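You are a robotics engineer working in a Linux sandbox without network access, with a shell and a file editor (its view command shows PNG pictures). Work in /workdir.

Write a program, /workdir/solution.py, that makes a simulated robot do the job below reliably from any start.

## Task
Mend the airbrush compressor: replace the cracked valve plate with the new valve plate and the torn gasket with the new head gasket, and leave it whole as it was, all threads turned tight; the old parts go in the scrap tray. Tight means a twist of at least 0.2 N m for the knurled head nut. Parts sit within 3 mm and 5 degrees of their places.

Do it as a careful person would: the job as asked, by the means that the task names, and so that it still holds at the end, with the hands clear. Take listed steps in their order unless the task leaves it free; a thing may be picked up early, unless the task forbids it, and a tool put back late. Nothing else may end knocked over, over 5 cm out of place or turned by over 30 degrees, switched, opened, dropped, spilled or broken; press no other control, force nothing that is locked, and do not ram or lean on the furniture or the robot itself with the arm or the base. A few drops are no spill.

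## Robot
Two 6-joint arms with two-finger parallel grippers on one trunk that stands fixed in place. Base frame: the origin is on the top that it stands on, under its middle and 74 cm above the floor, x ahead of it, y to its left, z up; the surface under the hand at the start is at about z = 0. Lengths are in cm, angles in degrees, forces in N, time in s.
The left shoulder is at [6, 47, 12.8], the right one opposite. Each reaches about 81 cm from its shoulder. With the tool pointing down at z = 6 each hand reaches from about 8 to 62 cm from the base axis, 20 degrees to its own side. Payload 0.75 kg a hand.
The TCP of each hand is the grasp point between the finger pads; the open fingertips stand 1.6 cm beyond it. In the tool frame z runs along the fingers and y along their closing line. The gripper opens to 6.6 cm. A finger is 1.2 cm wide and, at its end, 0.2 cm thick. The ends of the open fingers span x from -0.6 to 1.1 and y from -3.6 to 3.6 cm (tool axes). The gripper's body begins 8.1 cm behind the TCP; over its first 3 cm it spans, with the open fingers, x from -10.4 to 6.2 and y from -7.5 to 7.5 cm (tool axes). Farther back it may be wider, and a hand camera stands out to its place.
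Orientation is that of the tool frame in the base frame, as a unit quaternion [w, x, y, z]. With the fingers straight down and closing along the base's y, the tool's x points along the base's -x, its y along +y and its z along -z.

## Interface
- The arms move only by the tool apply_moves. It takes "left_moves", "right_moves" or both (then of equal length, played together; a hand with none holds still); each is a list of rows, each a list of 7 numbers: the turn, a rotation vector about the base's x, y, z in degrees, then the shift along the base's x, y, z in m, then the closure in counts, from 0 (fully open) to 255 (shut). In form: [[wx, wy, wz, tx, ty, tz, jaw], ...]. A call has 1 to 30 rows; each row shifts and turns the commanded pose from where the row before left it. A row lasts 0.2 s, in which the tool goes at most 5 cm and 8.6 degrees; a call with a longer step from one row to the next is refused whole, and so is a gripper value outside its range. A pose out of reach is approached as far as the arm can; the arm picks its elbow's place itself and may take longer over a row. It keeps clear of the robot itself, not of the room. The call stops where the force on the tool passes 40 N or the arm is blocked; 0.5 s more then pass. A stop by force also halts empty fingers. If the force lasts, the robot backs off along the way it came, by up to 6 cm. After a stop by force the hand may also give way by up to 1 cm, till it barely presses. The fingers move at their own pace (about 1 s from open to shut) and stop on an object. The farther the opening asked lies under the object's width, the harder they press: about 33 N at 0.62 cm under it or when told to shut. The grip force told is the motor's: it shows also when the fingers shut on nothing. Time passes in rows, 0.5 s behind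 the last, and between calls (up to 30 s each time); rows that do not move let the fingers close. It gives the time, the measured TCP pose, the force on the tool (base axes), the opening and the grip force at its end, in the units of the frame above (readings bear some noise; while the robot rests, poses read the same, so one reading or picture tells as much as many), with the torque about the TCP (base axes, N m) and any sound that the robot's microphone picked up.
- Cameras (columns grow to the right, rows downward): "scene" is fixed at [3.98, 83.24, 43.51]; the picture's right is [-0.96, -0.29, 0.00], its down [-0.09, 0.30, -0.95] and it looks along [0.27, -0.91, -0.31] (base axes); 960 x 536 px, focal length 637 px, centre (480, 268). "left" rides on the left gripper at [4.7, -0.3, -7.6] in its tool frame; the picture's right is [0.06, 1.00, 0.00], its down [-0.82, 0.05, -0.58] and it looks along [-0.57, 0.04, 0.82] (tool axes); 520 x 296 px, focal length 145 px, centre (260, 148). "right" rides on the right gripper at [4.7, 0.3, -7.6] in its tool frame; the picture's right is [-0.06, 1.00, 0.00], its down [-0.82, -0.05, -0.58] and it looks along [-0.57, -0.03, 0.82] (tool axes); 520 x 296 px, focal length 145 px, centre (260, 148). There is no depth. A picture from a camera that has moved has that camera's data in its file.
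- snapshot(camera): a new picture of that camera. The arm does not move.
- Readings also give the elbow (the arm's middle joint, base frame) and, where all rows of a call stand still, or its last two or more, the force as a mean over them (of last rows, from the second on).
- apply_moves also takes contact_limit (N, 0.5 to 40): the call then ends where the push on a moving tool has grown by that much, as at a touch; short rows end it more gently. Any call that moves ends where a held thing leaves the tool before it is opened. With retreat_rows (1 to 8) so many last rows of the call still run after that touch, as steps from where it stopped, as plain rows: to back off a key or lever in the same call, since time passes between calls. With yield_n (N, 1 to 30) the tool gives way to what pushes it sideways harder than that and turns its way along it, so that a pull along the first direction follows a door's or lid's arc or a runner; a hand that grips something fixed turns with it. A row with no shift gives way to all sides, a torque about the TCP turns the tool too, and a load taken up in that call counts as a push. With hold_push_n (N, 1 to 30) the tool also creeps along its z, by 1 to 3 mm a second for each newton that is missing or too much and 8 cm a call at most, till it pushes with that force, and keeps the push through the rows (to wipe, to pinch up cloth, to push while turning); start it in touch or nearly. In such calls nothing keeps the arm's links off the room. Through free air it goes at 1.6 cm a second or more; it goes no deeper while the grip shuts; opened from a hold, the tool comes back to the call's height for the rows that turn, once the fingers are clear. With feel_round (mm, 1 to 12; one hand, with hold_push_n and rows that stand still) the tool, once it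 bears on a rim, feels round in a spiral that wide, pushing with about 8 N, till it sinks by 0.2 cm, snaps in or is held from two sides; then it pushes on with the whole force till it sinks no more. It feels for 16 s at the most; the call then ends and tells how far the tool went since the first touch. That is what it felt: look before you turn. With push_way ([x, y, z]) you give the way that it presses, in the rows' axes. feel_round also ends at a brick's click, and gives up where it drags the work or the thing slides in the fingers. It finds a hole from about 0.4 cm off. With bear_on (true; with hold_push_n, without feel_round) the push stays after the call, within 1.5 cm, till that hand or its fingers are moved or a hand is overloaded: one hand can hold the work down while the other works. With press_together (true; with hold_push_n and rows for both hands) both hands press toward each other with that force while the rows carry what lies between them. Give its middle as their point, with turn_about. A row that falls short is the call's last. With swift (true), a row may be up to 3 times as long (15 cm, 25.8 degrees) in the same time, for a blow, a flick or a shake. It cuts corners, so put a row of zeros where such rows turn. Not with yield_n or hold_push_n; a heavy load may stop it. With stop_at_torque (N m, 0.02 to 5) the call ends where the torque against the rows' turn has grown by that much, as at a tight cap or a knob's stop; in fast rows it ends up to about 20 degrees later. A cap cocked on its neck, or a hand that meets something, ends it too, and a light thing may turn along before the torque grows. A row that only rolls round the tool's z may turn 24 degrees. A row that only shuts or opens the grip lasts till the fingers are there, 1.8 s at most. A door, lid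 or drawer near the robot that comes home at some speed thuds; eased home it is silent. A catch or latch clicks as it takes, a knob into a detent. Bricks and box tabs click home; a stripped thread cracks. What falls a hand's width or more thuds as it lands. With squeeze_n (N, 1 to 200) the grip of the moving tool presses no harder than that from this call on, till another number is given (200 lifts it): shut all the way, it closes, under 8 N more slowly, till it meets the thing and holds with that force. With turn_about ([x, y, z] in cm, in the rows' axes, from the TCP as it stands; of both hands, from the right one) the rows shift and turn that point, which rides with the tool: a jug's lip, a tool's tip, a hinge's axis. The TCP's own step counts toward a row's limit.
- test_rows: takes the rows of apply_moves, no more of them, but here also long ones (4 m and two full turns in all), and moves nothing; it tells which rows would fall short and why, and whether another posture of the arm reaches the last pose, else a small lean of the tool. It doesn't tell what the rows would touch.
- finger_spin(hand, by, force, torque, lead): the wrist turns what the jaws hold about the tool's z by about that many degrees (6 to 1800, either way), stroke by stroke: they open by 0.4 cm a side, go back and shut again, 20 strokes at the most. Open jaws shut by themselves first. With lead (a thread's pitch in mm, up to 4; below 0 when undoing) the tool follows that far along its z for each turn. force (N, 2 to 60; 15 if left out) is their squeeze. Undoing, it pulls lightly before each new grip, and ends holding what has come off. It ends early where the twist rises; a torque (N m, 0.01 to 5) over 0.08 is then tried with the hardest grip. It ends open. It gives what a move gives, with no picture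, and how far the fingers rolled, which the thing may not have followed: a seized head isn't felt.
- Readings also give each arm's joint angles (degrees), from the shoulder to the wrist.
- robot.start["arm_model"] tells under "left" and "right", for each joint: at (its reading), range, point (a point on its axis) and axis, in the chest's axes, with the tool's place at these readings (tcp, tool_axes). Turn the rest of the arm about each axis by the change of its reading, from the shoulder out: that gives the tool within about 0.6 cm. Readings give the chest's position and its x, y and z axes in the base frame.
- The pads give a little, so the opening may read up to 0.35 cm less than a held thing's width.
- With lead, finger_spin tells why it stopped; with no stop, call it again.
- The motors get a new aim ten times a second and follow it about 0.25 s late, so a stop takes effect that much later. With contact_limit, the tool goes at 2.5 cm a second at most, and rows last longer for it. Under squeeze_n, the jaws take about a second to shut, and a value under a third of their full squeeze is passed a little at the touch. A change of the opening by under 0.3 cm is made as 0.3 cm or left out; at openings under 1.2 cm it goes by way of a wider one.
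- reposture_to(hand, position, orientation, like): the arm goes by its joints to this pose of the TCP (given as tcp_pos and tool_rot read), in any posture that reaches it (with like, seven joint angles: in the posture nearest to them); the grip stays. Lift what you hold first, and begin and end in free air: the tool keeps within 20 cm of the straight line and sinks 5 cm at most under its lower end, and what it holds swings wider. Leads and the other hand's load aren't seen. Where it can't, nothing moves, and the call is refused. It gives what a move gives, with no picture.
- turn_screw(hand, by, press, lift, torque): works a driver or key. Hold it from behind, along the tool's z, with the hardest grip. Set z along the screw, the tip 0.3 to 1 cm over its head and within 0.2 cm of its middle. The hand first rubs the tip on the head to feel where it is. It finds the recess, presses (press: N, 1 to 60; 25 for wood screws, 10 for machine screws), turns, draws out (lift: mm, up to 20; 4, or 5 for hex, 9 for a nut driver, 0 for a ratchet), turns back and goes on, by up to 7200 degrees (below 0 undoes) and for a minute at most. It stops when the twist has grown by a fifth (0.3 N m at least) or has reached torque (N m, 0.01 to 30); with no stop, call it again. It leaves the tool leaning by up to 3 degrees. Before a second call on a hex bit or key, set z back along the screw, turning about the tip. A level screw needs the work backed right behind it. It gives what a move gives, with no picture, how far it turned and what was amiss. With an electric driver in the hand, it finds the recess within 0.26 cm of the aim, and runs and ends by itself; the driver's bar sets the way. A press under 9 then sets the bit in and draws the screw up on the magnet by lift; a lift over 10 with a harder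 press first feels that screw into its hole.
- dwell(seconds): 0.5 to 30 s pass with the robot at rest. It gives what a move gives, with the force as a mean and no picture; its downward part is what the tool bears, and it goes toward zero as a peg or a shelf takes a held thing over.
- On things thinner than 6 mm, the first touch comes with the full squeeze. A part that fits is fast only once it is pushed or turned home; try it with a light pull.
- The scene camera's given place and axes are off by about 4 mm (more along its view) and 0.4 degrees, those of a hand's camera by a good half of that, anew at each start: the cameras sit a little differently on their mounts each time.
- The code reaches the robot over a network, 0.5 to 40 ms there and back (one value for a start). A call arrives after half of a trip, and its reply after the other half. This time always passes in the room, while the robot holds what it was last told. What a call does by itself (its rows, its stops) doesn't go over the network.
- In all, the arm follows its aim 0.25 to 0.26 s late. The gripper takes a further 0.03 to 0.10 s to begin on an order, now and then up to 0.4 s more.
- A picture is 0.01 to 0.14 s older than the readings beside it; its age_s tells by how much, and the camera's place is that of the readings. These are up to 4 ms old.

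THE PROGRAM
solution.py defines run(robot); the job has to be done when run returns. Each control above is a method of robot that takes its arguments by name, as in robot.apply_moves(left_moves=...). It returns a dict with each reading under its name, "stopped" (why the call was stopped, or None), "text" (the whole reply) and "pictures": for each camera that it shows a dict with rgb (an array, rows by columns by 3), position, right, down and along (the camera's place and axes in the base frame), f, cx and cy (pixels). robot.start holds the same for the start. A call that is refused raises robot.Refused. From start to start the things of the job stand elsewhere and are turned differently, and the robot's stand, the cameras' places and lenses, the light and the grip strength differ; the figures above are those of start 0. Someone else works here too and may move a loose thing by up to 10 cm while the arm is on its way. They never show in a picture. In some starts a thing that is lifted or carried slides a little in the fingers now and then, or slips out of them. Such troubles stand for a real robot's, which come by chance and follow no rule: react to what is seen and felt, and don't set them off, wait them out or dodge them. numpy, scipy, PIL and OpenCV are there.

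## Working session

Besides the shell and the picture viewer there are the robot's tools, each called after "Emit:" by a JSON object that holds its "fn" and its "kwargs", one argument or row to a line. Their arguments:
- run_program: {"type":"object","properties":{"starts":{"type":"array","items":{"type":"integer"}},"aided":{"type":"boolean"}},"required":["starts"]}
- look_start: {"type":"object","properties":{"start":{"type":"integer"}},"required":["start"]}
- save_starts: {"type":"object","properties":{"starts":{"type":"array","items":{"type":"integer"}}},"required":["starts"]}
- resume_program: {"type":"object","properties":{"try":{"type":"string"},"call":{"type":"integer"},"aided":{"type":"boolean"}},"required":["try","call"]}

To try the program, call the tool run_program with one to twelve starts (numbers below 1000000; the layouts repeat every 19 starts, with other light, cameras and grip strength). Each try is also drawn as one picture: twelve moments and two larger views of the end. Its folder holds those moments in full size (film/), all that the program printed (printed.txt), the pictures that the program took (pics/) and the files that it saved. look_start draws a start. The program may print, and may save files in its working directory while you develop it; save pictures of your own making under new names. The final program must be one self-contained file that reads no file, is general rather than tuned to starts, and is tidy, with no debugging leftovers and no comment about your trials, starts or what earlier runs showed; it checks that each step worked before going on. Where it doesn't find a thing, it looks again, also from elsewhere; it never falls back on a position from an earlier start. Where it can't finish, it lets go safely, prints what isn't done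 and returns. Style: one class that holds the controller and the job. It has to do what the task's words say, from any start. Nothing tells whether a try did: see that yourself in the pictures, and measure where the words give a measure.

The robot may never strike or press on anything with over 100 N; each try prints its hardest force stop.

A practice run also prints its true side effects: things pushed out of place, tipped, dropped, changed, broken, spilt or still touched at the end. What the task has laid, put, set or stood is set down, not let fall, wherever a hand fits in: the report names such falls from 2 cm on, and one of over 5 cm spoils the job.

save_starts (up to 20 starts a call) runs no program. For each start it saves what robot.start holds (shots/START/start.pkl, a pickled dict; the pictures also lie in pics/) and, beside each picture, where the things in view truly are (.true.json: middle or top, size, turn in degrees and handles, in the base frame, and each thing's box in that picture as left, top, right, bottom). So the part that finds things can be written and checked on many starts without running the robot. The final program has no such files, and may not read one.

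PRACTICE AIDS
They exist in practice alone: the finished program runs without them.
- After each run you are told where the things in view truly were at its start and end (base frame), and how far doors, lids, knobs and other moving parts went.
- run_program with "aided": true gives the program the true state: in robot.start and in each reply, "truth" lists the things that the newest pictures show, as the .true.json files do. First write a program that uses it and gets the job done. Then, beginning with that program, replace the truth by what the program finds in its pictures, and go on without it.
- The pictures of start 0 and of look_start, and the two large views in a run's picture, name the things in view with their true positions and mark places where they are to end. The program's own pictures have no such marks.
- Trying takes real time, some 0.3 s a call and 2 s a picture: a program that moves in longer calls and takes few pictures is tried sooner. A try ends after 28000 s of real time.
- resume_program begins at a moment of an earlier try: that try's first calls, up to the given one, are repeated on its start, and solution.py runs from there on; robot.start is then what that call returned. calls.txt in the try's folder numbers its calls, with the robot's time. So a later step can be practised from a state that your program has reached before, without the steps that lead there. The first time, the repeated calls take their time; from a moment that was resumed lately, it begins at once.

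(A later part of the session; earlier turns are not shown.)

```bash
cd /workdir/w; sed -n 780,1150p core.py
```

```text
        span = norm(line[:2])
        forearm = bearing((span, line[2])) - np.degrees(np.arccos(min(norm(line) / (REACH + 1), 1)))
        return forearm - bearing((tool[:2, 2] @ line[:2] / span, tool[2, 2]))

    def reachable(self, hand, tool):
        """The tool leant outward about its TCP as far as the arm needs to reach it."""
        for _ in range(60):
            line = self.arm_line(hand, tool)
            if norm(line) <= REACH + .1 and self.bend(hand, tool) < 123:
                break
            tool = pose(tool[:3, 3], .5 * np.cross(line, [0, 0, 1]) / norm(line[:2])) @ pose(-tool[:3, 3]) @ tool
        return tool

    @staticmethod
    def stance(hand, tool):
        """A tool pose as x, y, z, its lean about x and y, and its yaw off the arm's bearing."""
        lean = np.cross([0, 0, -1], tool[:3, 2])
        lean *= tilt_of(tool @ DOWN) / max(norm(lean), 1e-9)
        yaw = bearing((pose(turn=-lean) @ tool @ DOWN)[:, 0]) - bearing(tool[:3, 3] - SHOULDER[hand])
        return np.r_[tool[:3, 3], lean[:2], wrap(yaw)]

    @staticmethod
    def from_stance(hand, stance):
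        yaw = stance[5] + bearing(np.subtract(stance[:3], SHOULDER[hand]))
        return pose(stance[:3], (*stance[3:5], 0)) @ flat(0, 0, yaw) @ DOWN

    def wrist_yaw(self, hand):
        """The last joint's angle, counter-clockwise from above."""
        return self.joints(hand)[5] * (1 if hand == 'left' else -1)

    def obstacles(self, without=()):
        """Upright blocks: the way into their frame, their lower and upper x and y, and their top."""
        blocks = [(np.eye(4), (-5.5, -5.5), (5.5, 5.5), 9), (np.eye(4), (-20, -4), (2.5, 4), 18)]    # the trunk
        if self.located:        # a lost part may lie on the studs' tips
            frame = inv(self.where('compressor'))
            blocks.append((frame, (-4.8, -3), (4.8, 3), STUD_TIP + (3.5 if self.lost else .1)))
            blocks += [(frame, body.min(0)[:2] - .6, body.max(0)[:2] + .6, body[:, 2].max() + .1) for body, *_ in BODY]
        for name in self.borne_by('table') + self.borne_by('astray'):
            if name not in without:
                frame = flat(0, 0, -bearing(self.where(name)[:, 1]))
                corners = moved(frame, self.corners(name))
                blocks.append((frame, corners.min(0)[:2], corners.max(0)[:2], corners[:, 2].max()))
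        return blocks

    def hand_points(self, hand, tool, opening, carrying=True):
        """Points on the underside of the fingers, the hand, the forearm and what is held."""
        half = opening / 2
        points = [lattice((-.7, 1.2), (-half - out, half + out), (z,)) for out, z in ((.3, 1.6), (2, -1.2), (4, -4))]
        points += [PALM, lattice((-4, 4), (-4, 4), (-15,))]
        for name in self.borne_by(hand) * carrying:
            x, y = np.array(PARTS[name][:2]) / 2
            points.append(moved(self.things[name][1], lattice((-x, 0, x), (-y, y), (0,))))
        forearm = SHOULDER[hand] + np.linspace(.5, 1, 9)[:, None] * self.arm_line(hand, tool) - [0, 0, 4]
        return np.vstack([moved(tool, np.vstack(points)), forearm])

    @staticmethod
    def intrusion(points, blocks, margin):
        """How far the points have to rise to be over all blocks that they come that near."""
        depth = -np.inf
        for frame, low, high, top in blocks:
            within = moved(frame, points)[:, :2]
            within = ((within > np.subtract(low, margin)) & (within < np.add(high, margin))).all(1)
            depth = max(depth, top - points[within, 2].min(initial=np.inf))
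        return depth

    def travel(self, hand, goal, descend=True):
        """Goes to a true tool pose: straight up, over all that is in the way, and straight down if it is to descend."""
        start, end = self.stance(hand, self.tool(hand)), self.stance(hand, goal)
        start[5] = self.wrist_yaw(hand) + wrap(start[5] - self.wrist_yaw(hand))
        way = end - start
        path = np.linspace(start, end, int(max(norm(way[:3]) / 2.8, norm(way[3:]) / 7)) + 2)
        blocks = self.obstacles() + [(np.eye(4), (-99, -99), (99, 99), 2.6)]
        needed = []
        for stance in path:
            points = self.hand_points(hand, self.from_stance(hand, stance), self.reading[hand + '_grip_width'])
            needed.append(stance[2] + max(0, self.intrusion(points, blocks, 2.5) + self.clearance))
        path[:, 2] = (needed - 1.2 * norm(path[:, None, :2] - path[:, :2], axis=2)).max(1)
        rise, fall = (np.linspace(a, b, int(abs(a[2] - b[2]) / 2) + 2) for a, b in ((start, path[0]), (path[-1], end)))
        joints, aims = self.joints(hand), []
        for stance in (*rise[1:-1], *path[int(path[0, 2] < start[2] + .5):], *(fall[1:] if descend else ())):
            tool = self.reachable(hand, self.from_stance(hand, stance))
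            joints = self.inverse(hand, tool, joints)
            aims.append(self.command_for(hand, tool, joints))
        stopped = self.play(hand, aims)
        self.clearance += 1.5 * bool(stopped)
        miss = twist_of(inv(tool) @ self.tool(hand))
        if not stopped and (norm(miss[:3]) > 2 or norm(miss[3:]) > 2):     # the command is not where it was reckoned
            self.aim[hand] = self.command_for(hand, self.tool(hand), self.joints(hand))
            stopped = self.play(hand, aims[-1:]) if norm(miss[:3]) < 5 else 'out of reach'
        if stopped:
            raise LookupError(f'the {hand} arm did not arrive ({stopped})')

    def command_for(self, hand, tool, joints):
        """The command under which the arm, with its errors and its sag, comes to rest at a true tool pose."""
        sag = np.array([0, -.026 * norm(self.arm_line(hand, tool)[:2]), -.35, 0, 0, 0])
        return self.displacement(hand, joints, sag - self.state[self.share(hand)[:6]]) @ tool

    def reposture(self, hand, goal):
        """Goes by the joints, in free air; afterwards the commanded pose is known exactly."""
        x, y, z, w = Rotation.from_matrix(goal[:3, :3]).as_quat().tolist()
        self.reading = self.robot.reposture_to(hand=hand, position=goal[:3, 3].tolist(), orientation=[w, x, y, z],
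                                               like=[float(angle) for angle in self.reading[hand + '_joint angles']])
        self.aim[hand] = goal

    def nudge(self, hand, goal, rise, slack=0., lean=True):
        """One step: shifts the command up or down and toward the upright line through the goal.

        With slack the hand is guided by something, and sideways errors up to that size are let be.
        """
        now, aim = self.tool(hand), self.aim[hand]
        goal = self.reachable(hand, raised(goal, now[2, 3] + rise - goal[2, 3]))
        miss, turn = np.r_[goal[:2, 3] - now[:2, 3], 0], turn_of(goal @ inv(now))
        if slack:
            shift = .4 * miss * max(0, 1 - slack / max(norm(miss), 1e-9))
        else:
            # The waist only turns once its command leads by its dead band.
            line = self.arm_line(hand, self.read_pose(hand))
            side = np.cross([0, 0, 1], line) / norm(line[:2])
            side *= np.sign(miss @ side)
            lead = (self.arm_line(hand, aim) - line) @ side
            shift = .7 * miss + side * max(0, .0042 * norm(line[:2]) - lead) * (miss @ side > .04)
        spin = (turn @ now[:3, 2]) * now[:3, 2]
        turn = .6 * spin * (norm(spin) > .3 + 10 * slack) + .7 * (turn - spin) * (norm(turn - spin) > (.5 if lean else 1.5))
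        aim = pose(aim[:3, 3] + shift + [0, 0, rise], turn) @ pose(-aim[:3, 3]) @ aim
        return self.play(hand, [aim, aim])

    def lower(self, hand, goal, until, longest=1., slack=0., lean=True):
        """Comes down on a tool pose until it is that far above it, or bears on something. Returns the height."""
        lowest, idle = np.inf, 0
        touch = TOUCH / -goal[2, 2]         # the more the hand leans, the more of the wrist's friction shows as force
        while True:
            height = self.tool(hand)[2, 3] - goal[2, 3]
            if height < lowest - .06:
                lowest, idle = height, 0
            if height < until + .07:
                return height
            if idle > (.5 if height < .3 else 1.2) or self.reading[hand + '_wrist_force'][2] > touch:
                self.play(hand, [raised(self.aim[hand], idle + .1)])
                return height
            step = np.clip(.45 * (height - max(until, 0)), .15, longest)
            if self.nudge(hand, goal, -step, slack, lean and height - max(until, 0) > .5):
                return height
            idle += step

    def settle(self, hand, goal, within, rise=None):
        """Brings the hand that near a tool pose or, rising by given steps, that near the upright line through it."""
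        for tolerance in within * np.linspace(1, 2, 8):     # sticking joints may not allow what is asked at first
            miss = goal[:3, 3] - self.tool(hand)[:3, 3]
            if norm(miss * [1, 1, .45 * (rise is None)]) > tolerance:
                self.nudge(hand, goal, .7 * miss[2] if rise is None else rise, lean=False)

    def lift(self, hand, by, slack=0.):
        """Rises straight up. False if something holds the hand down."""
        goal = self.tool(hand)
        highest, idle = -np.inf, 0
        while True:
            height = self.tool(hand)[2, 3] - goal[2, 3]
            if height > highest + .15:
                highest, idle = height, 0
            if height > by - .3:
                return True
            if idle > 2 or self.nudge(hand, goal, .7, slack, False):
                return False
            idle += .7

    def stand_aside(self, hand):
        rest = self.from_stance(hand, (30, .94 * SHOULDER[hand][1], 28, 0, 0, 0))
        if norm(self.tool(hand)[:3, 3] - rest[:3, 3]) > 5:
            self.travel(hand, rest)
            self.reposture(hand, self.aim[hand])

    def take_turn(self, hand):
        """Makes room for a hand."""
        self.stand_aside(HANDS[1 - HANDS.index(hand)])

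    @staticmethod
    def nearest(place):
        """The hands, the nearer one first."""
        return sorted(HANDS, key=lambda hand: norm(place[:2, 3] - SHOULDER[hand][:2]))

    # ---------------------------------------------------------------- finding things

    @staticmethod
    def outlooks(hand):
        """Tool poses from which a hand's camera sees its half of the table."""
        side = np.sign(SHOULDER[hand][1])
        return [pose((x, y * side, 31), (0, lean, 0)) @ DOWN for x, y, lean in ((22, 26, 18), (25, 20, 0), (38, 20, 0))]

    def views(self, hand, place, height, yaws):
        """Pictures of a place from above it, or from as near as the hand gets."""
        line = (np.clip(place[0, 3], 16, 42), place[1, 3]) - SHOULDER[hand][:2]
        span = np.sqrt((REACH - 1) ** 2 - (height + WRIST - SHOULDER[hand][2]) ** 2)
        spot = SHOULDER[hand][:2] + line * np.clip(norm(line) - 2, 18, span) / norm(line)
        for yaw in yaws:
            self.take_turn(hand)
            self.set_opening(hand, OPEN)
            self.travel(hand, self.from_stance(hand, (*spot, height, 0, 0, yaw)), False)
            yield self.look(hand)

    def survey(self):
        """Finds the compressor, learns both arms' errors from it, and finds the spares, the tray and free room."""
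        pictures = []
        for hand in HANDS:
            self.reposture(hand, self.outlooks(hand)[0])
        for hand in HANDS:
            for outlook in self.outlooks(hand):
                self.travel(hand, outlook)
                pictures.append(self.look(hand))
        if not self.search(pictures, 'compressor'):
            self.hunt('compressor')
        for hand in self.nearest(self.where('compressor'))[::-1]:
            sights = 0
            for picture in self.views(hand, self.where('compressor'), 25, (0, 50, 100, -50, -100)):
                sights += self.sight(picture, 'compressor', span=24) or self.search([picture], 'compressor')
            if sights < 2:
                raise RuntimeError(f'the {hand} camera does not make out the compressor')
        for picture in pictures:
            self.chart(picture)
        for name in (*SPARES, 'scrap tray'):
            if not self.search(pictures, name):
                self.hunt(name)

    def sweep(self, near):
        """Pictures all round from above a place, then from all over the table: three from each station."""
        stations = [flat(x, y) for x in (14, 36) for y in (-52, -18, 18, 52)]
        for station in sorted([near] + stations, key=lambda station: norm((station - near)[:2, 3])):
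            yield list(self.views(self.nearest(station)[0], station, 26, (0, 120, -120)))

    def hunt(self, name, near=flat(30, 0)):
        """Looks all over the table for a thing that stands level."""
        if not any(self.search(pictures, name) for pictures in self.sweep(near)):
            raise RuntimeError(f'the {name} is nowhere to be seen')

    def review(self, name):
        """Finds the tray or the compressor afresh, from high above."""
        last = self.where(name)
        views = self.views(self.nearest(last)[0], last, 28, (0, 90, -90))
        if not any(self.search([picture], name, last[:2, 3], 24) for picture in views):
            self.hunt(name, last)

    def retrieve(self, name):
        """Finds a lost part, however it lies: first on the studs if it was near them, then all over the table."""
        bearer, last = self.things[name][0], self.where(name)
        if norm(last[:2, 3] - self.state[24:26]) < 14 and (last[2, 3] > 10 or bearer == 'compressor'):
            if bearer != 'compressor':
                self.note(name, 'compressor', self.destination(name, 'fit'))
            pictures = []
            for picture in self.views(self.nearest(self.where(name))[0], self.where(name), 25, (0, 70, -70)):
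                if self.sits(picture, name):
                    return
                pictures.append(picture)
            seat = self.where(name)
            if any(self.identify(pictures, name, guess) for guess in (raised(seat, STUD_TIP - seat[2, 3]), seat)):
                return
        self.note(name, 'table', raised(last, -last[2, 3]))
        tried = []
        for pictures in self.sweep(last):
            suspects = sorted((found for picture in pictures for found in self.suspects(picture, name)),
                              key=lambda found: -found[0])
            for score, guess in suspects[:6]:
                if score > .2 and all(norm((guess - other)[:3, 3]) > 3 for other in tried):
                    tried.append(guess)
                    views = self.views(self.nearest(guess)[0], guess, max(14, guess[2, 3] + 8), (0, 70, -70))
                    if self.identify(list(views), name, guess):
                        return
        raise RuntimeError(f'the {name} is nowhere to be seen')

    def is_seated(self, name, place):
        off = twist_of(inv(self.destination(name, 'fit')) @ place)
        return norm(off[:2]) < .4 and abs(off[2]) < .35 + THREAD * (name in NUTS) and tilt_of(place) < 5

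    def sits(self, picture, name):
        """Whether the picture shows a part of the compressor in its place."""
        noted = self.things[name]
        seen = self.sight(picture, 'compressor') and self.sight(picture, name) > self.proof(name)
        place, self.things[name] = self.where(name), noted
        return seen and self.is_seated(name, place)

    def confirm(self, picture, name, tolerance=2.):
        """Makes sure that a thing is about where it was taken to be, and notes exactly where."""
        before = self.where(name)
        match = self.sight(picture, name)
        if match < (MATCH if name == 'compressor' else SURE) and name not in self.borne_by('astray'):
            match = self.search([picture], name, before[:2, 3], 16, max(MATCH, match + .08)) or match
        if not match:
            raise self.missed(name, 'is not seen')
        turn = norm(turn_of(inv(before) @ self.where(name)))
        if norm((self.where(name) - before)[:2, 3]) > tolerance or (turn > 12 and not self.is_round(name)):
            raise LookupError(f'the {name} has moved')

    # ---------------------------------------------------------------- planning

    @staticmethod
    def hold(name, lean, yaw=0):
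        """The tool's pose in a part's frame: across its middle, the fingertips near its underside."""
        part = PARTS[name]
        tips = part.spare + .6 * abs(np.sin(np.radians(lean)))
        beyond = (part.height / 2 - tips) / abs(np.cos(np.radians(lean)))   # how far they pass its middle
        depth = FINGERTIP - (max(beyond, .25) if part.length == part.width else beyond)
        return flat(0, 0, yaw, part.height / 2) @ pose(turn=(0, -lean, 0)) @ DOWN @ pose((0, 0, -depth))

    @staticmethod
    def headroom(place):
        """From how far above a part's place the hand comes down on it."""
        return max(STUD_TIP + 1.9 - place[2, 3], 2.8) if place[2, 3] > 10 else max(5.5 - place[2, 3], 4)

    @staticmethod
    def opening_for(name):
        return min(OPEN, PARTS[name].width + 1.6)

    def workable(self, hand, name, place, hold, margin):
        """The place, for a round part turned to suit, if the hand can work there with that hold; else None."""
        places = [place]
        if self.is_round(name) and not (self.on_its_side(name) and tilt_of(place) > 75):
            outward = bearing(place[:3, 3] - SHOULDER[hand]) - bearing(place[:, 0])
            places = [pose(place[:3, 3], (0, 0, outward + off)) @ pose(-place[:3, 3]) @ place
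                      for off in (0, 30, -30, 60, -60, 90, -90, 140, -140, 180)]
        blocks = self.obstacles((name, 'scrap tray') if self.in_tray(place[:3, 3]) else (name,))
        on_studs = place[2, 3] > STUD_TIP - 8 and (abs((inv(self.where('compressor')) @ place)[:2, 3]) < [4.8, 3]).all()
        for place in places:
            tool = place @ hold
            lines = [self.arm_line(hand, raised(tool, height)) for height in (0, self.headroom(place))]
            spare = max(margin, 0) * (place[2, 3] < 10)
            inmost = min(norm(lines[0][:2]), norm(tool[:2, 3] - SHOULDER[hand][:2]) + 1.5)
            if (norm(lines[1]) > REACH - spare or inmost < CLOSEST + margin or not 15 < self.bend(hand, tool) < 120
                    or abs(self.stance(hand, tool)[5]) > 155 - 5 * spare or moved(tool, PALM)[:, 2].min() < 1.2
                    or any(norm(twist_of(inv(snag) @ tool) / np.repeat([2, 15], 3)) < 1 for snag in self.snags)):
                continue
            points = self.hand_points(hand, raised(tool, max(0, -place[2, 3])), self.opening_for(name), False)
            if on_studs or self.intrusion(points, blocks, margin) < .3 - .3 * margin:
                return place
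        return None

    def in_tray(self, points):
        return (abs(moved(inv(self.where('scrap tray')), points)) < [9.5, 7.5, 3]).all()

    def holds(self, hand, name, steepest, margin, aside):
        """The ways in which a hand can take a part, the most upright first: its hold and the part's pose to suit."""
        start = self.where(name)
        if name in self.borne_by(hand):
            return [(inv(self.things[name][1]), start)]
        if self.on_its_side(name):
            ways = [(self.hold(name, lean * sign, 90 - 90 * sign), start @ flat(0, 0, spin))
                    for lean in (64, 56, 76, 90) for spin in (0, 25, -25) for sign in (1, -1)]
        elif self.upside_down(name) and steepest == LIMITS[0][0]:       # by one end, to be tipped over the other
            ways = [(flat(min(1.8 - PARTS[name].length / 2, 0), 0) @ self.hold(name, 134 * sign, 90 - 90 * sign),
                     start @ flat(0, 0, spin)) for spin in (0, 180) for sign in (1, -1)]
        else:
            leans = sorted(range(-steepest, steepest + 1, 4), key=lambda lean: abs(lean - .1))
            shifts, yaws = ((0,), (0,)) if self.is_round(name) else (sorted({0, aside, -aside}, key=abs), (0, 180))
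            face = self.turned(name, np.eye(4), (180 * self.upside_down(name), 0, 0))
            ways = [(face @ flat(x, 0) @ self.hold(name, lean, yaw), start)
                    for lean in leans for x in shifts for yaw in yaws]
        ways = [(hold, self.workable(hand, name, place, hold, margin)) for hold, place in ways]
        return [way for way in ways if way[1] is not None]

    def plan(self, hand, name, holds, end):
        """The best of these holds with which the hand can bring a part to a place: hold, start and end; or None."""
        def awkwardness(way):
            hold, start = way
            upper = start if start[2, 3] > end[2, 3] else end
            backward = not self.is_round(name) and abs(self.stance(hand, upper @ hold)[5]) > 90
            return round(abs(wrap(tilt_of(hold @ DOWN), 180))), backward

        for hold, start in sorted(holds, key=awkwardness):
            last = self.workable(hand, name, self.laid(name, hold, end), hold, .7 if name in self.borne_by(hand) else MARGIN)
            if last is not None:
                return hold, start, last
        return None

    def laid(self, name, hold, place):
```

```bash
cd /workdir/w; sed -n 1150,1520p core.py
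```

```text
    def laid(self, name, hold, place):
        """How a part held in that way is let go: level, or stood on its edge so that it topples the right way up."""
        lean, edge = tilt_of(hold @ DOWN), PARTS[name].length / 2
        if lean > 138:          # it stays upside down for now
            return self.turned(name, place, (180, 0, 0))
        tip = (lean > 50) * max(lean - (32 if self.is_round(name) else 60), 0)
        return place @ pose((edge, 0, 0), (0, tip, 0)) @ flat(-edge, 0)

    def spots(self, name, hands):
        """Free places on the table where these hands may lay a part down, the handiest first."""
        free = self.free.copy()
        for frame, low, high, _ in self.obstacles((name,)):
            within = moved(frame, GRID)[..., :2]
            free &= ((within < low) | (within > high)).any(-1)
        room = cv2.distanceTransform(np.pad(free, 1).astype('u1'), cv2.DIST_L2, 5)[1:-1:3, 1:-1:3] * CELL
        points, needed = GRID[::3, ::3, :2], 3.5 if self.is_round(name) else 5.5
        reach = np.array([norm(points - SHOULDER[hand][:2], axis=-1) for hand in hands])
        cost = 4 * np.maximum(needed + 2 - room, 0) + 2 * np.maximum(reach.max(0) - 44, 0)
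        cost += .3 * norm(points - self.where('compressor')[:2, 3], axis=-1) + .3 * np.maximum(points[..., 0] - 25, 0)
        if len(hands) == 1:     # the middle is kept for passing parts from hand to hand
            cost += 2 * np.maximum(16 - abs(points[..., 1]), 0)
        usable = (room > needed) & (reach.max(0) < 62) & (reach.min(0) > CLOSEST + 2)
        return points[usable][np.argsort(cost[usable])][:60]

    def destination(self, name, errand):
        if errand == 'fit':
            return self.where('compressor') @ raised(self.seat(name), THREAD * (name in NUTS))
        taken = [self.things[other][1][0, 3] for other in self.borne_by('scrap tray')]
        return self.where('scrap tray') @ flat(np.copysign(3.4, -taken[0]) if taken else 3.2, 0, 90, .4)

    def route(self, name, errand):
        """The next leg of an errand ('park', 'fit' or 'scrap'): its hand, its plan and what it does; or None."""
        start, bearer = self.where(name), self.things[name][0]
        hands = [bearer] if bearer in HANDS else self.nearest(start)
        yaw = bearing(start[:, 0])
        if errand == 'park' or bearer == 'astray':
            for limits in LIMITS:
                for hand in hands:
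                    holds = self.holds(hand, name, *limits)
                    for spot in self.spots(name, [hand]):
                        for turn in (0, 45, -45, 90)[:1 if self.is_round(name) else 4]:
                            plan = self.plan(hand, name, holds, flat(*spot, yaw + turn))
                            around = [flat(*spot, yaw + turn + quarter) for quarter in (0, 90, -90)]
                            if plan and (tilt_of(plan[2]) < 138 or self.onward(hand, name, plan[2], around, LIMITS[0][0])):
                                return hand, plan, 'park'
            return None
        end = self.destination(name, errand)
        ends = [end] if errand == 'fit' else [end, end @ flat(0, 0, 180)]
        for limits in LIMITS:
            holds = {hand: self.holds(hand, name, *limits) for hand in hands}
            for hand in sorted(hands, key=self.nearest(end).index):
                for end in ends:
                    plan = self.plan(hand, name, holds[hand], end)
                    if plan:
                        return hand, plan, errand
            giver, taker = max(hands, key=lambda hand: bool(holds[hand])), self.nearest(end)[0]
            for spot in self.spots(name, (giver, taker)):
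                for turn in (-90, -60, -120, -30, -150, 0):
                    relay = flat(*spot, yaw + wrap(turn - yaw, 180))
                    plan = self.plan(giver, name, holds[giver], relay)
                    if plan and self.onward(taker, name, relay, ends, limits[0]):
                        return giver, plan, 'park'
        return None

    def onward(self, hand, name, start, ends, steepest):
        """Whether the hand could go on with a part once it lies at start."""
        before, self.things[name] = self.things[name], ('table', start)
        holds = self.holds(hand, name, steepest, MARGIN, 0)
        self.things[name] = before
        return any(self.plan(hand, name, holds, end) for end in ends)

    # ---------------------------------------------------------------- handling parts

    def carry(self, name, errand):
        """Does an errand with a part, in as many legs as it takes."""
        for _ in range(4):
            if self.things[name][0] == {'park': 'table', 'fit': 'compressor', 'scrap': 'scrap tray'}[errand]:
                return
            route = self.route(name, errand)
            if not route:
                self.draw_out(name)
                raise self.missed(name, 'had to be drawn into the open')
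            hand, (hold, start, end), leg = route
            self.take_turn(hand)
            if name not in self.borne_by(hand):
                self.note(name, self.things[name][0], start)
                self.pick(hand, name, hold)
            {'park': self.set_down, 'fit': self.put_on_studs, 'scrap': self.put_in_tray}[leg](hand, name, end)
        raise LookupError(f'the {name} has not got to its place')

    def draw_out(self, name):
        """Draws a part that lies too near the compressor away from it, under the shut fingertips."""
        top, frame = self.middle(name, self.where(name)) + [0, 0, PARTS[name].height / 2], self.where('compressor')
        along, across, height = moved(inv(frame), top)
        if self.things[name][0] not in ('table', 'astray') or abs(along) > 20 or abs(across) > 16 or height > 6:
            raise RuntimeError(f'neither hand can bring the {name} any further')
        away = np.sign(across) * frame[:3, 1]
        hand = self.nearest(pose(top + 15 * away))[0]
        tool = self.from_stance(hand, (*top, *np.cross([0, 0, 20], away)[:2], 0)) @ pose((0, 0, -FINGERTIP))
        self.take_turn(hand)
        self.set_opening(hand, .1)
        self.travel(hand, raised(tool, 3))
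        self.lower(hand, tool, -1.5)
        self.play(hand, [pose(way * away - [0, 0, .8]) @ self.aim[hand] for way in np.linspace(0, 4.5, 10)])
        self.lift(hand, 3)

    def pick(self, hand, name, hold):
        bearer, high = self.things[name][0], self.where(name)[2, 3] > 10
        landmark = 'compressor' if bearer == 'compressor' else name
        doubt = .4 * (bearer == 'astray')       # about its height
        self.set_opening(hand, self.opening_for(name))
        self.travel(hand, raised(self.where(name) @ hold, self.headroom(self.where(name))))
        self.confirm(self.look(hand), landmark)
        self.lower(hand, self.level(name) @ hold, PARTS[name].height + .9)
        self.confirm(self.look(hand), landmark, .7)
        if self.lower(hand, self.level(name) @ hold, -doubt) > .7 + doubt:
            self.snags += [self.level(name) @ hold] * (bearer != 'compressor')
            raise self.missed(name, 'is not free for the fingers')
        self.settle(hand, self.level(name) @ hold, .2, 0)
        self.shut(hand, name)
        grip = twist_of(inv(hold) @ inv(self.level(name)) @ self.tool(hand))
        noted = self.things[name]
        self.things[name] = (hand, inv(hold @ pose(grip[:3] * [1, 0, 1], grip[3:] * [0, 1, 0])))
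        if not self.lift(hand, self.headroom(self.where(name)) if high else 1.5, .06 * high):
            self.lower(hand, self.frame(bearer) @ noted[1] @ hold, 0, slack=.1)
            self.things[name] = noted
            self.wound[name] = max(self.wound.get(name, 0), 0)      # a nut is still on its thread
            raise LookupError(f'the {name} does not come off')
        self.sight(self.look(hand), name)

    def level(self, name):
        """A thing's pose, taken as level unless it plainly is not."""
        place = self.where(name)
        return place if tilt_of(place) > 4 else flat(*place[:2, 3], bearing(place[:, 0]), place[2, 3])

    def tool_for(self, name, place):
        """The tool pose that puts the held part at that place."""
        return place @ inv(self.things[name][1])

    def let_go(self, hand, name, bearer, place, room):
        tool = self.tool_for(name, place)
        self.note(name, bearer, place)
        self.open_to(hand, PARTS[name].width + room)
        self.settle(hand, tool, .2, .05)
        self.lift(hand, PARTS[name].height + 1.5)

    def set_down(self, hand, name, place, in_tray=False):
        self.travel(hand, raised(self.tool_for(name, place), 3.5))
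        self.sight(self.look(hand), name)
        if self.lower(hand, self.tool_for(name, place), -1) > (1.3 if in_tray else .8):
            self.free[norm(GRID - place[:3, 3], axis=-1) < 4] = False
            raise LookupError(f'something is in the way of the {name}')
        self.let_go(hand, name, 'table', self.level(name), .7 if in_tray else 1.4)
        if tilt_of(place) > 4:
            raise self.missed(name, 'has been left to topple')
        self.confirm(self.look(hand), name)

    def put_in_tray(self, hand, name, place):
        self.set_down(hand, name, place, True)
        if not self.scrapped(name):
            raise LookupError(f'the {name} is not in the tray')

    def scrapped(self, name):
        """Looks where the tray is now, and whether the part lies in it."""
        self.review('scrap tray')
        if self.in_tray(self.corners(name)):
            self.note(name, 'scrap tray', self.where(name))
        return self.things[name][0] == 'scrap tray'

    def scrap(self, name):
        if not self.scrapped(name):
            self.carry(name, 'scrap')

    def put_on_studs(self, hand, name, place):
        """Brings the held part over the studs, feels it onto them, lets it down and checks that it sits."""
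        seat = inv(self.where('compressor')) @ place
        entry = STUD_TIP - seat[2, 3]

        def goal(aside=(0, 0)):
            return self.tool_for(name, self.where('compressor') @ seat @ flat(*aside))

        def watch():
            picture = self.look(hand)
            self.sight(picture, name)
            self.confirm(picture, 'compressor')

        self.travel(hand, raised(goal(), entry + 1.9))
        for aside in PROBES:
            watch()
            self.lower(hand, goal(aside), entry + 1, .3)
            watch()
            self.lower(hand, goal(aside), entry + .45, .15, lean=False)
            watch()
            self.settle(hand, goal(aside), .05, -.03)
            height = self.lower(hand, goal(aside), entry - .7, .15, lean=False)
            if self.is_round(name):
                holes = [(0, 0, 0)]
                if height > entry + .15:    # it hangs lower in the fingers than was thought
                    self.note(name, hand, raised(self.where(name), entry - height))
            else:
                holes = [(-STUD, 0, 0), (STUD, 0, 0)]
                self.sight(self.look(hand), name)
            if moved(self.where(name), holes)[:, 2].max() < STUD_TIP - .4:
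                break
            self.lift(hand, 2.2)
        else:
            raise self.missed(name, 'does not go onto the studs')
        if self.lower(hand, goal(aside), -1, .7, .08, False) > (.35 if name in NUTS else .5):
            raise LookupError(f'the {name} sticks on the studs')
        self.let_go(hand, name, 'compressor', self.where('compressor') @ seat, 1.4)
        if not self.sits(self.look(hand), name):
            raise self.missed(name, 'is not seen in its place')

    # ---------------------------------------------------------------- turning nuts

    def reach_nut(self, name, way):
        """Sets the open fingers round a nut, wound back for a stroke. Returns the hand."""
        hand = self.nearest(self.where(name))[0]

        def goal(height=0):
            middle = self.middle(name, self.where(name))
            tool = self.reachable(hand, self.from_stance(hand, (*middle + [0, 0, .6], 0, 0, -160 * way)))
            return raised(pose(middle - tool[:3, 3] - .6 * tool[:3, 2]) @ tool, height)

        self.take_turn(hand)
        self.set_opening(hand, 4.2)
        self.travel(hand, goal(3.8))
        self.confirm(self.look(hand), 'compressor')
        self.lower(hand, goal(), 1.9)
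        self.confirm(self.look(hand), 'compressor')
        if self.lower(hand, goal(), 0) > .4:
            raise self.missed(name, 'is not free for the fingers')
        self.settle(hand, goal(), .12)
        return hand

    def roll(self, hand, by, stride=23., pitch=0., **options):
        """Rolls the tool counter-clockwise (seen from above) about its own axis, following a thread."""
        angles = np.linspace(0, -by, int(abs(by) / stride) + 2)[1:]
        aims = [self.aim[hand] @ flat(0, 0, angle, pitch * angle / 360) for angle in angles]
        stopped = self.play(hand, aims, 23.9, **options)
        if stopped:
            raise LookupError(f'the {hand} hand did not finish its turn ({stopped})')

    def wind(self, name, by):
        """Notes that a nut has been turned clockwise."""
        self.wound[name] += by
        self.things[name] = ('compressor', raised(self.seat(name), THREAD * np.clip(1 - self.wound[name] / TURNS, 0, 1)))

    def rewind(self, hand, name, by, axis, within):
        """Opens the fingers, rolls them back and sets them round the nut's axis again."""
        self.open_to(hand, 3.6)
        self.roll(hand, by)
        goal = self.tool(hand)
        goal[:3, 3] = *axis, self.middle(name, self.where(name))[2] + .6
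        self.settle(hand, goal, within)

    def twist(self, hand):
        """The torque against a clockwise roll, with the wrist's friction."""
        return -self.read_pose(hand)[:3, 2] @ self.reading[hand + '_ft_torque']

    def unscrew(self, name):
        if self.things[name][0] == 'compressor' and self.wound[name] > -STROKE / 2:
            hand, tight = self.reach_nut(name, 1), True
            axis = self.tool(hand)[:2, 3]
            while self.wound[name] > -STROKE / 2:
                self.shut(hand, name, 200 if tight else 15)
                self.roll(hand, STROKE, 6 if tight else 23, PITCH)
                self.wind(name, -STROKE)
                self.rewind(hand, name, -STROKE, axis, .22)
                tight = False
            self.lift(hand, 2.5)
        self.carry(name, 'park')

    def stroke(self, hand, name, friction):
        """Turns a nut clockwise, by smaller steps the nearer its seat. True once it bears the full twist.

        The light compressor may turn along with a tight nut, so less twist is asked the longer the strain lasts.
        """
        self.shut(hand, name, 10)
        track, steps, twists, strain = [], [], [0], 0
        while sum(steps) < STROKE:
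            near = strain or self.wound[name] > .85 * TURNS
            steps.append(min(1.5 if twists[-1] > .1 else 6 if near else 45, STROKE - sum(steps)))
            self.roll(hand, -steps[-1], 9, PITCH, squeeze_n=200 if near else 10)
            self.wind(name, steps[-1])
            track.append(self.tool(hand)[:2, 3])
            twists.append(self.twist(hand) - friction)
            strain += steps[-1] * (twists[-1] > .16)
            if min(twists[-2:]) > TIGHT - .002 * strain:
                return True
            if strain > 45 or self.reading[hand + '_grip_width'] < PARTS[name].width - .42:
                raise LookupError(f'the {name} is not held well enough')
        self.rewind(hand, name, STROKE, np.average(track, 0, steps), .12)      # the hand has circled round the axis
        return False

    def screw_on(self, name):
        if self.things[name][0] != 'compressor':
            self.wound[name] = 0
            self.carry(name, 'fit')
        hand, idling = self.reach_nut(name, -1), []
        for _ in range(5):
            self.roll(hand, -1.5)
            idling.append(self.twist(hand))
        while not self.stroke(hand, name, max(np.median(idling), .08)):
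            if self.wound[name] > 1.5 * TURNS:      # a nut that fell may be upside down, and then takes no thread
                self.carry(name, 'park')
                self.note(name, 'astray', self.turned(name, self.where(name), (180, 0, 0)))
                raise LookupError(f'the {name} does not get tight this way up')
        self.open_to(hand, 3.6)
        self.lift(hand, 2.5)
        if self.wound[name] < .6 * TURNS:
            self.unscrew(name)
            raise LookupError(f'the {name} jammed before it was down')
        self.wind(name, TURNS)
        self.sight(self.look(hand), 'compressor')
        self.stand_aside(hand)

    # ---------------------------------------------------------------- the job

    def steps(self):
        """What is to be done, in order: its wording, its method and that one's arguments."""
        return ([('look round', self.survey)]
                + [(f'take the {name} off', self.unscrew, name) for name in NUTS]
                + [(f'take the {name} off', self.carry, name, 'park') for name in SLEEVES + COVERS]
                + [(f'scrap the {name}', self.scrap, name) for name in SCRAP]
                + [(f'fit the {name}', self.carry, name, 'fit') for name in SPARES + COVERS[::-1] + SLEEVES]
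                + [(f'screw the {name} tight', self.screw_on, name) for name in NUTS])

    def free_hands(self):
        """Opens fingers that hold no part, and lays a held part down."""
        for hand in HANDS:
            if self.jaw[hand] == 255 and not self.borne_by(hand):
                self.open_to(hand, self.reading[hand + '_grip_width'] + 1.1)
            for name in self.borne_by(hand):
                place = inv(self.where('compressor')) @ self.where(name)
                if norm(place[:2, 3]) < 4:
                    self.lift(hand, self.headroom(place), .06)
                self.carry(name, 'park')

    def persist(self, step, *arguments):
        """Does a step; after a trouble frees the hands, finds what is lost and begins anew. True if it is done."""
        for _ in range(10):
            try:
                self.free_hands()
                while self.lost:
                    (self.review if self.lost[0] == 'compressor' else self.retrieve)(self.lost[0])
                    self.lost.pop(0)
                step(*arguments)
                return True
            except LookupError as trouble:
                print(f'Once more: {trouble}.')
            except (RuntimeError, self.robot.Refused) as trouble:
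                print(f'Giving up: {trouble}.')
                break
        self.lost.clear()
        return False

    def mend(self):
        steps = self.steps()
        while steps and self.persist(*steps[0][1:]):
            print(f'Done: {steps.pop(0)[0]}.')
        if steps:
            print(f'Not done: {", ".join(step[0] for step in steps)}.')
        for hand in HANDS:
            self.persist(self.stand_aside, hand)


def run(robot):
    Mender(robot).mend()
```

```bash
cd /workdir/w; cat calls.py; cat rp.py; ls ../runs | tail -30; cat tail.py
```

```text
import sys,pickle,numpy as np
np.set_printoptions(precision=2,suppress=True,linewidth=220)
L=pickle.load(open(f'/workdir/runs/{sys.argv[1]}/log.pkl','rb'))['log']; a,b=int(sys.argv[2]),int(sys.argv[3])
for n,k,kw,r in L:
    if a<=n<=b and k!='snapshot':
        h='left' if 'left_moves' in kw or kw.get('hand')=='left' else 'right'; rows=np.array(kw.get(h+'_moves',[[0]*7]))
        s=rows.sum(0)
        print(n,h[0],len(rows),'turn',s[:3],'shift',s[3:6]*100,int(rows[-1,6]),'| t %.1f'%r['time'],'p',r[h+'_tcp_pos'],'F',r[h+'_wrist_force'],'T',r[h+'_ft_torque'],'w',r[h+'_grip_width'],'j6',r[h+'_joint angles'][6],(r['stopped'] or '')[:70], r['text'] if len(sys.argv)>4 else '')
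"""replay helper: load(run) -> log; at(run,n) -> (mender, picture)"""
from off import *
import copy
_c={}
def load(run):
    if run not in _c: _c[run]=pickle.load(open(f'/workdir/runs/{run}/log.pkl','rb'))
    return _c[run]
def at(run,n,cls=Spy):
    L=load(run); s=L['shots'][n]; m=cls.__new__(cls); m.__dict__.update(copy.deepcopy(s['mem'])); m.matches=[]
    import glob
    ks=sorted(k for k in L['shots'] if k>0); fs=sorted((f for f in glob.glob(f'/workdir/runs/{run}/pics/*.png') if 'scene' not in f),key=lambda f:int(f.split('/')[-1].split('_')[0]))
    f=[fs[len(fs)-len(ks)+ks.index(n)]]; assert s['hand'] in f[0],f
    shot=dict(L['shots'][-n]); shot['rgb']=np.array(Image.open(f[0]).convert('RGB'))
    p=m.develop(s['hand'],shot); p['truth']=s['truth']; return m,p
024_start23
024_start24
024_start27
024_start28
024_start30
024_start32
024_start34
024_start37
025_start40
025_start41
025_start42
025_start43
025_start45
025_start47
026_start41
027_start41
028_start45
029_start42
030_start57
030_start58
030_start59
030_start60
030_start61
030_start62
030_start63
030_start64
030_start65
030_start70
030_start72
030_start75


# ======================= development harness =======================
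import pickle as _pk, copy as _cp, traceback as _tb, base64 as _b64, time as _tm, zlib as _zl
np.set_printoptions(precision=2, suppress=True, linewidth=200)
class _Rob:
    def __init__(s, r, n):
        s.r = r; s.n = n; s.start = r.start; s.Refused = r.Refused; s.truth = r.start.get('truth'); s.log = []; s.known = {}; s.tw = []
    def __getattr__(s, k):
        def call(**kw):
            r = getattr(s.r, k)(**kw); s.n += 1
            if 'truth' in r: s.truth = r['truth']
            s.log.append((s.n, k, kw, {a: b for a, b in r.items() if a != 'pictures'}))
            if k != 'snapshot' and (r.get('stopped') or 'heard' in r['text'] or 'short' in r['text']):
                _say('REPLY', s.n, r.get('stopped'), [l for l in r['text'].split('\n') if 'heard' in l or 'short' in l])
            return r
        return call
_out = open('trace.txt', 'w')
def _say(*a): _out.write(' '.join(map(str, a)) + '\n'); _out.flush()
_print = print
def print(*a): _say('>>', *a); _print(*a) if str(a[0]).startswith(('Once', 'Giving', 'Not')) else None
_TN = {'cracked plate': 'cracked valve plate', 'first sleeve': 'spacer sleeve', 'second sleeve': 'spacer sleeve', 'first nut': 'knurled head nut', 'second nut': 'knurled head nut'}
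class Dev(Mender):
    ms = []
    def mem(s): return _cp.deepcopy({k: v for k, v in s.__dict__.items() if k not in ('robot', 'reading', 'shots', 'marks')} | {'reading': {a: b for a, b in s.reading.items() if a not in ('pictures', 'truth', 'text')}})
    def look(s, hand):
        m = s.mem(); p = super().look(hand); s.shots[s.robot.n] = dict(mem=m, truth=s.robot.truth, hand=hand); p['n'] = s.robot.n; p['truth'] = s.robot.truth
        return p
    def develop(s, hand, shot):
        s.shots[-s.robot.n] = {k: v for k, v in shot.items() if k != 'rgb'}; return super().develop(hand, shot)
    def fit(s, *a):
        r = super().fit(*a); s.ms.append(round(float(r[0]), 2)); return r
    def err(s, name, truth):
        if not truth or (name != 'compressor' and name not in s.things): return ''
        P = s.where(name); C = s.where('compressor')
        if name == 'compressor':
            t = [t for t in truth if t['name'] == 'airbrush compressor']
            if t: s.ct = flat(*t[0]['centre'][:2], t[0]['yaw']) @ flat(0, 1.48)
            return 'off %s' % twist_of(inv(s.ct) @ C)[[0, 1, 5]] if t else ''
        c = moved(P, (0, 0, PARTS[name].height / 2)); t = [t for t in truth if t['name'] == _TN.get(name, name)]
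        if not t: return 'no truth'
        t = min(t, key=lambda t: norm(np.array(t['centre']) - c))
        if getattr(s, 'ct', None) is not None: c = moved(s.ct @ inv(C), c)
        return 'ERR %s true %s yaw %s tilt %s' % (c - t['centre'], t['centre'], t['yaw'], t['tilt'])
    def sight(s, picture, name, span=10):
        s.ms = []; b = s.where(name); ok = super().sight(picture, name, span)
        _say('  sight', picture.get('n'), name, s.things[name][0] if name in s.things else '', bool(ok), max(s.ms, default=0), len(s.ms), 'chg', twist_of(inv(b) @ s.where(name)), s.err(name, picture.get('truth')) if ok else '')
        return ok
    def search(s, pictures, name, *a):
        s.ms = []; ok = super().search(pictures, name, *a)
        _say('  search', pictures[-1].get('n'), name, bool(ok), max(s.ms, default=0), len(s.ms), twist_of(s.where(name)) if ok else '', s.err(name, pictures[-1].get('truth')) if ok else '')
        return ok
    def attitude(s, pictures, name, guess):
        r = super().attitude(pictures, name, guess); s.att = r[0]; return r
    def identify(s, pictures, name, guess):
        ok = super().identify(pictures, name, guess)
        _say('  identify', pictures[-1].get('n'), name, ok, '%.2f' % s.att, 'guess', guess[:3, 3], *((s.things[name][0], 'tilt %.0f' % tilt_of(s.where(name)), 'axis %.0f' % bearing(s.where(name)[:, 2]), s.err(name, pictures[-1].get('truth'))) if ok else ()))
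        return ok
    def lower(s, hand, goal, until, *a, **k):
        n = s.robot.n; h = super().lower(hand, goal, until, *a, **k); d = s.tool(hand)
        _say('  lower', s.robot.n, 'calls', s.robot.n - n, 'until %.2f got %.2f' % (until, h), 'miss', d[:2, 3] - goal[:2, 3], turn_of(d @ inv(goal)), 'F', s.reading[hand + '_wrist_force'])
        return h
    def lift(s, hand, by, *a):
        n = s.robot.n; b = s.tool(hand); ok = super().lift(hand, by, *a)
        _say('  lift', s.robot.n, 'calls', s.robot.n - n, ok, s.tool(hand)[:3, 3] - b[:3, 3], 'F', s.reading[hand + '_wrist_force'])
        return ok
    def travel(s, hand, goal, *a):
        super().travel(hand, goal, *a); d = s.tool(hand)
        _say('  travel', s.robot.n, hand, s.stance(hand, goal), 'miss', d[:3, 3] - goal[:3, 3], turn_of(d @ inv(goal)))
    def shut(s, hand, name, *a):
        try: super().shut(hand, name, *a)
        finally: _say('  shut', s.robot.n, name, s.reading[hand + '_grip_width'], s.reading[hand + '_finger_force'])
    def twist(s, hand):
        v = super().twist(hand); s.robot.tw.append('%.2f/%.2f' % (v, s.reading[hand + '_grip_width'])); return v
    def stroke(s, hand, name, friction, *a):
        p = s.tool(hand)[:3, 3]
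        try: return super().stroke(hand, name, friction, *a)
        finally: _say('  stroke', s.robot.n, 'at', p, 'friction %.2f wound %.0f' % (friction, s.wound[name]), *s.robot.tw); s.robot.tw = []
    def settle(s, hand, goal, *a):
        n = s.robot.n; b = s.tool(hand); super().settle(hand, goal, *a)
        if s.robot.n > n: _say('  settle', s.robot.n, 'calls', s.robot.n - n, b[:2, 3] - goal[:2, 3], s.tool(hand)[:2, 3] - goal[:2, 3], 'dz %.2f' % (s.tool(hand) - b)[2, 3])
    def route(s, name, errand):
        t = _tm.process_time(); r = super().route(name, errand)
        if not r: _say(' route', name, errand, 'NONE'); return r
        hand, (hold, a, b), leg = r
        _say(' route', name, errand, hand, leg, 'lean %.0f' % tilt_of(hold @ DOWN), 'to', b[:3, 3], '%.0f' % bearing(b[:, 0]), 'tip %.0f' % tilt_of(b), 'cpu %.1f' % (_tm.process_time() - t)); return r
    def steps(s):
        out = []
        for k, st in list(enumerate(super().steps()))[FIRST:LAST]:
            def go(*a, k=k, st=st):
                s.marks.setdefault(k, (s.robot.n, s.mem())); _say('STEP', k, st[0], 'call', s.robot.n, 'time', s.reading['time'])
                try: st[1](*a)
                finally: s.dump()
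            out.append((st[0], go, *st[2:]))
        return out
    def dump(s): _pk.dump(dict(marks=s.marks, shots=s.shots, log=s.robot.log), open('log.pkl', 'wb'))
def run(robot):
    rob = _Rob(robot, CALL)
    if STATE:
        m = Dev.__new__(Dev); m.__dict__.update(_pk.loads(_zl.decompress(_b64.b64decode(STATE)))); m.robot = rob
    else: m = Dev(rob)
    m.shots = {}; m.marks = {}
    try: m.mend()
    except Exception: _say(_tb.format_exc()); _print(_tb.format_exc()[-700:])
    _say('END', rob.n, m.reading['time'], m.state); m.dump(); _print('END', rob.n, m.reading['time'], 'last step', max(m.marks, default=-1))
```

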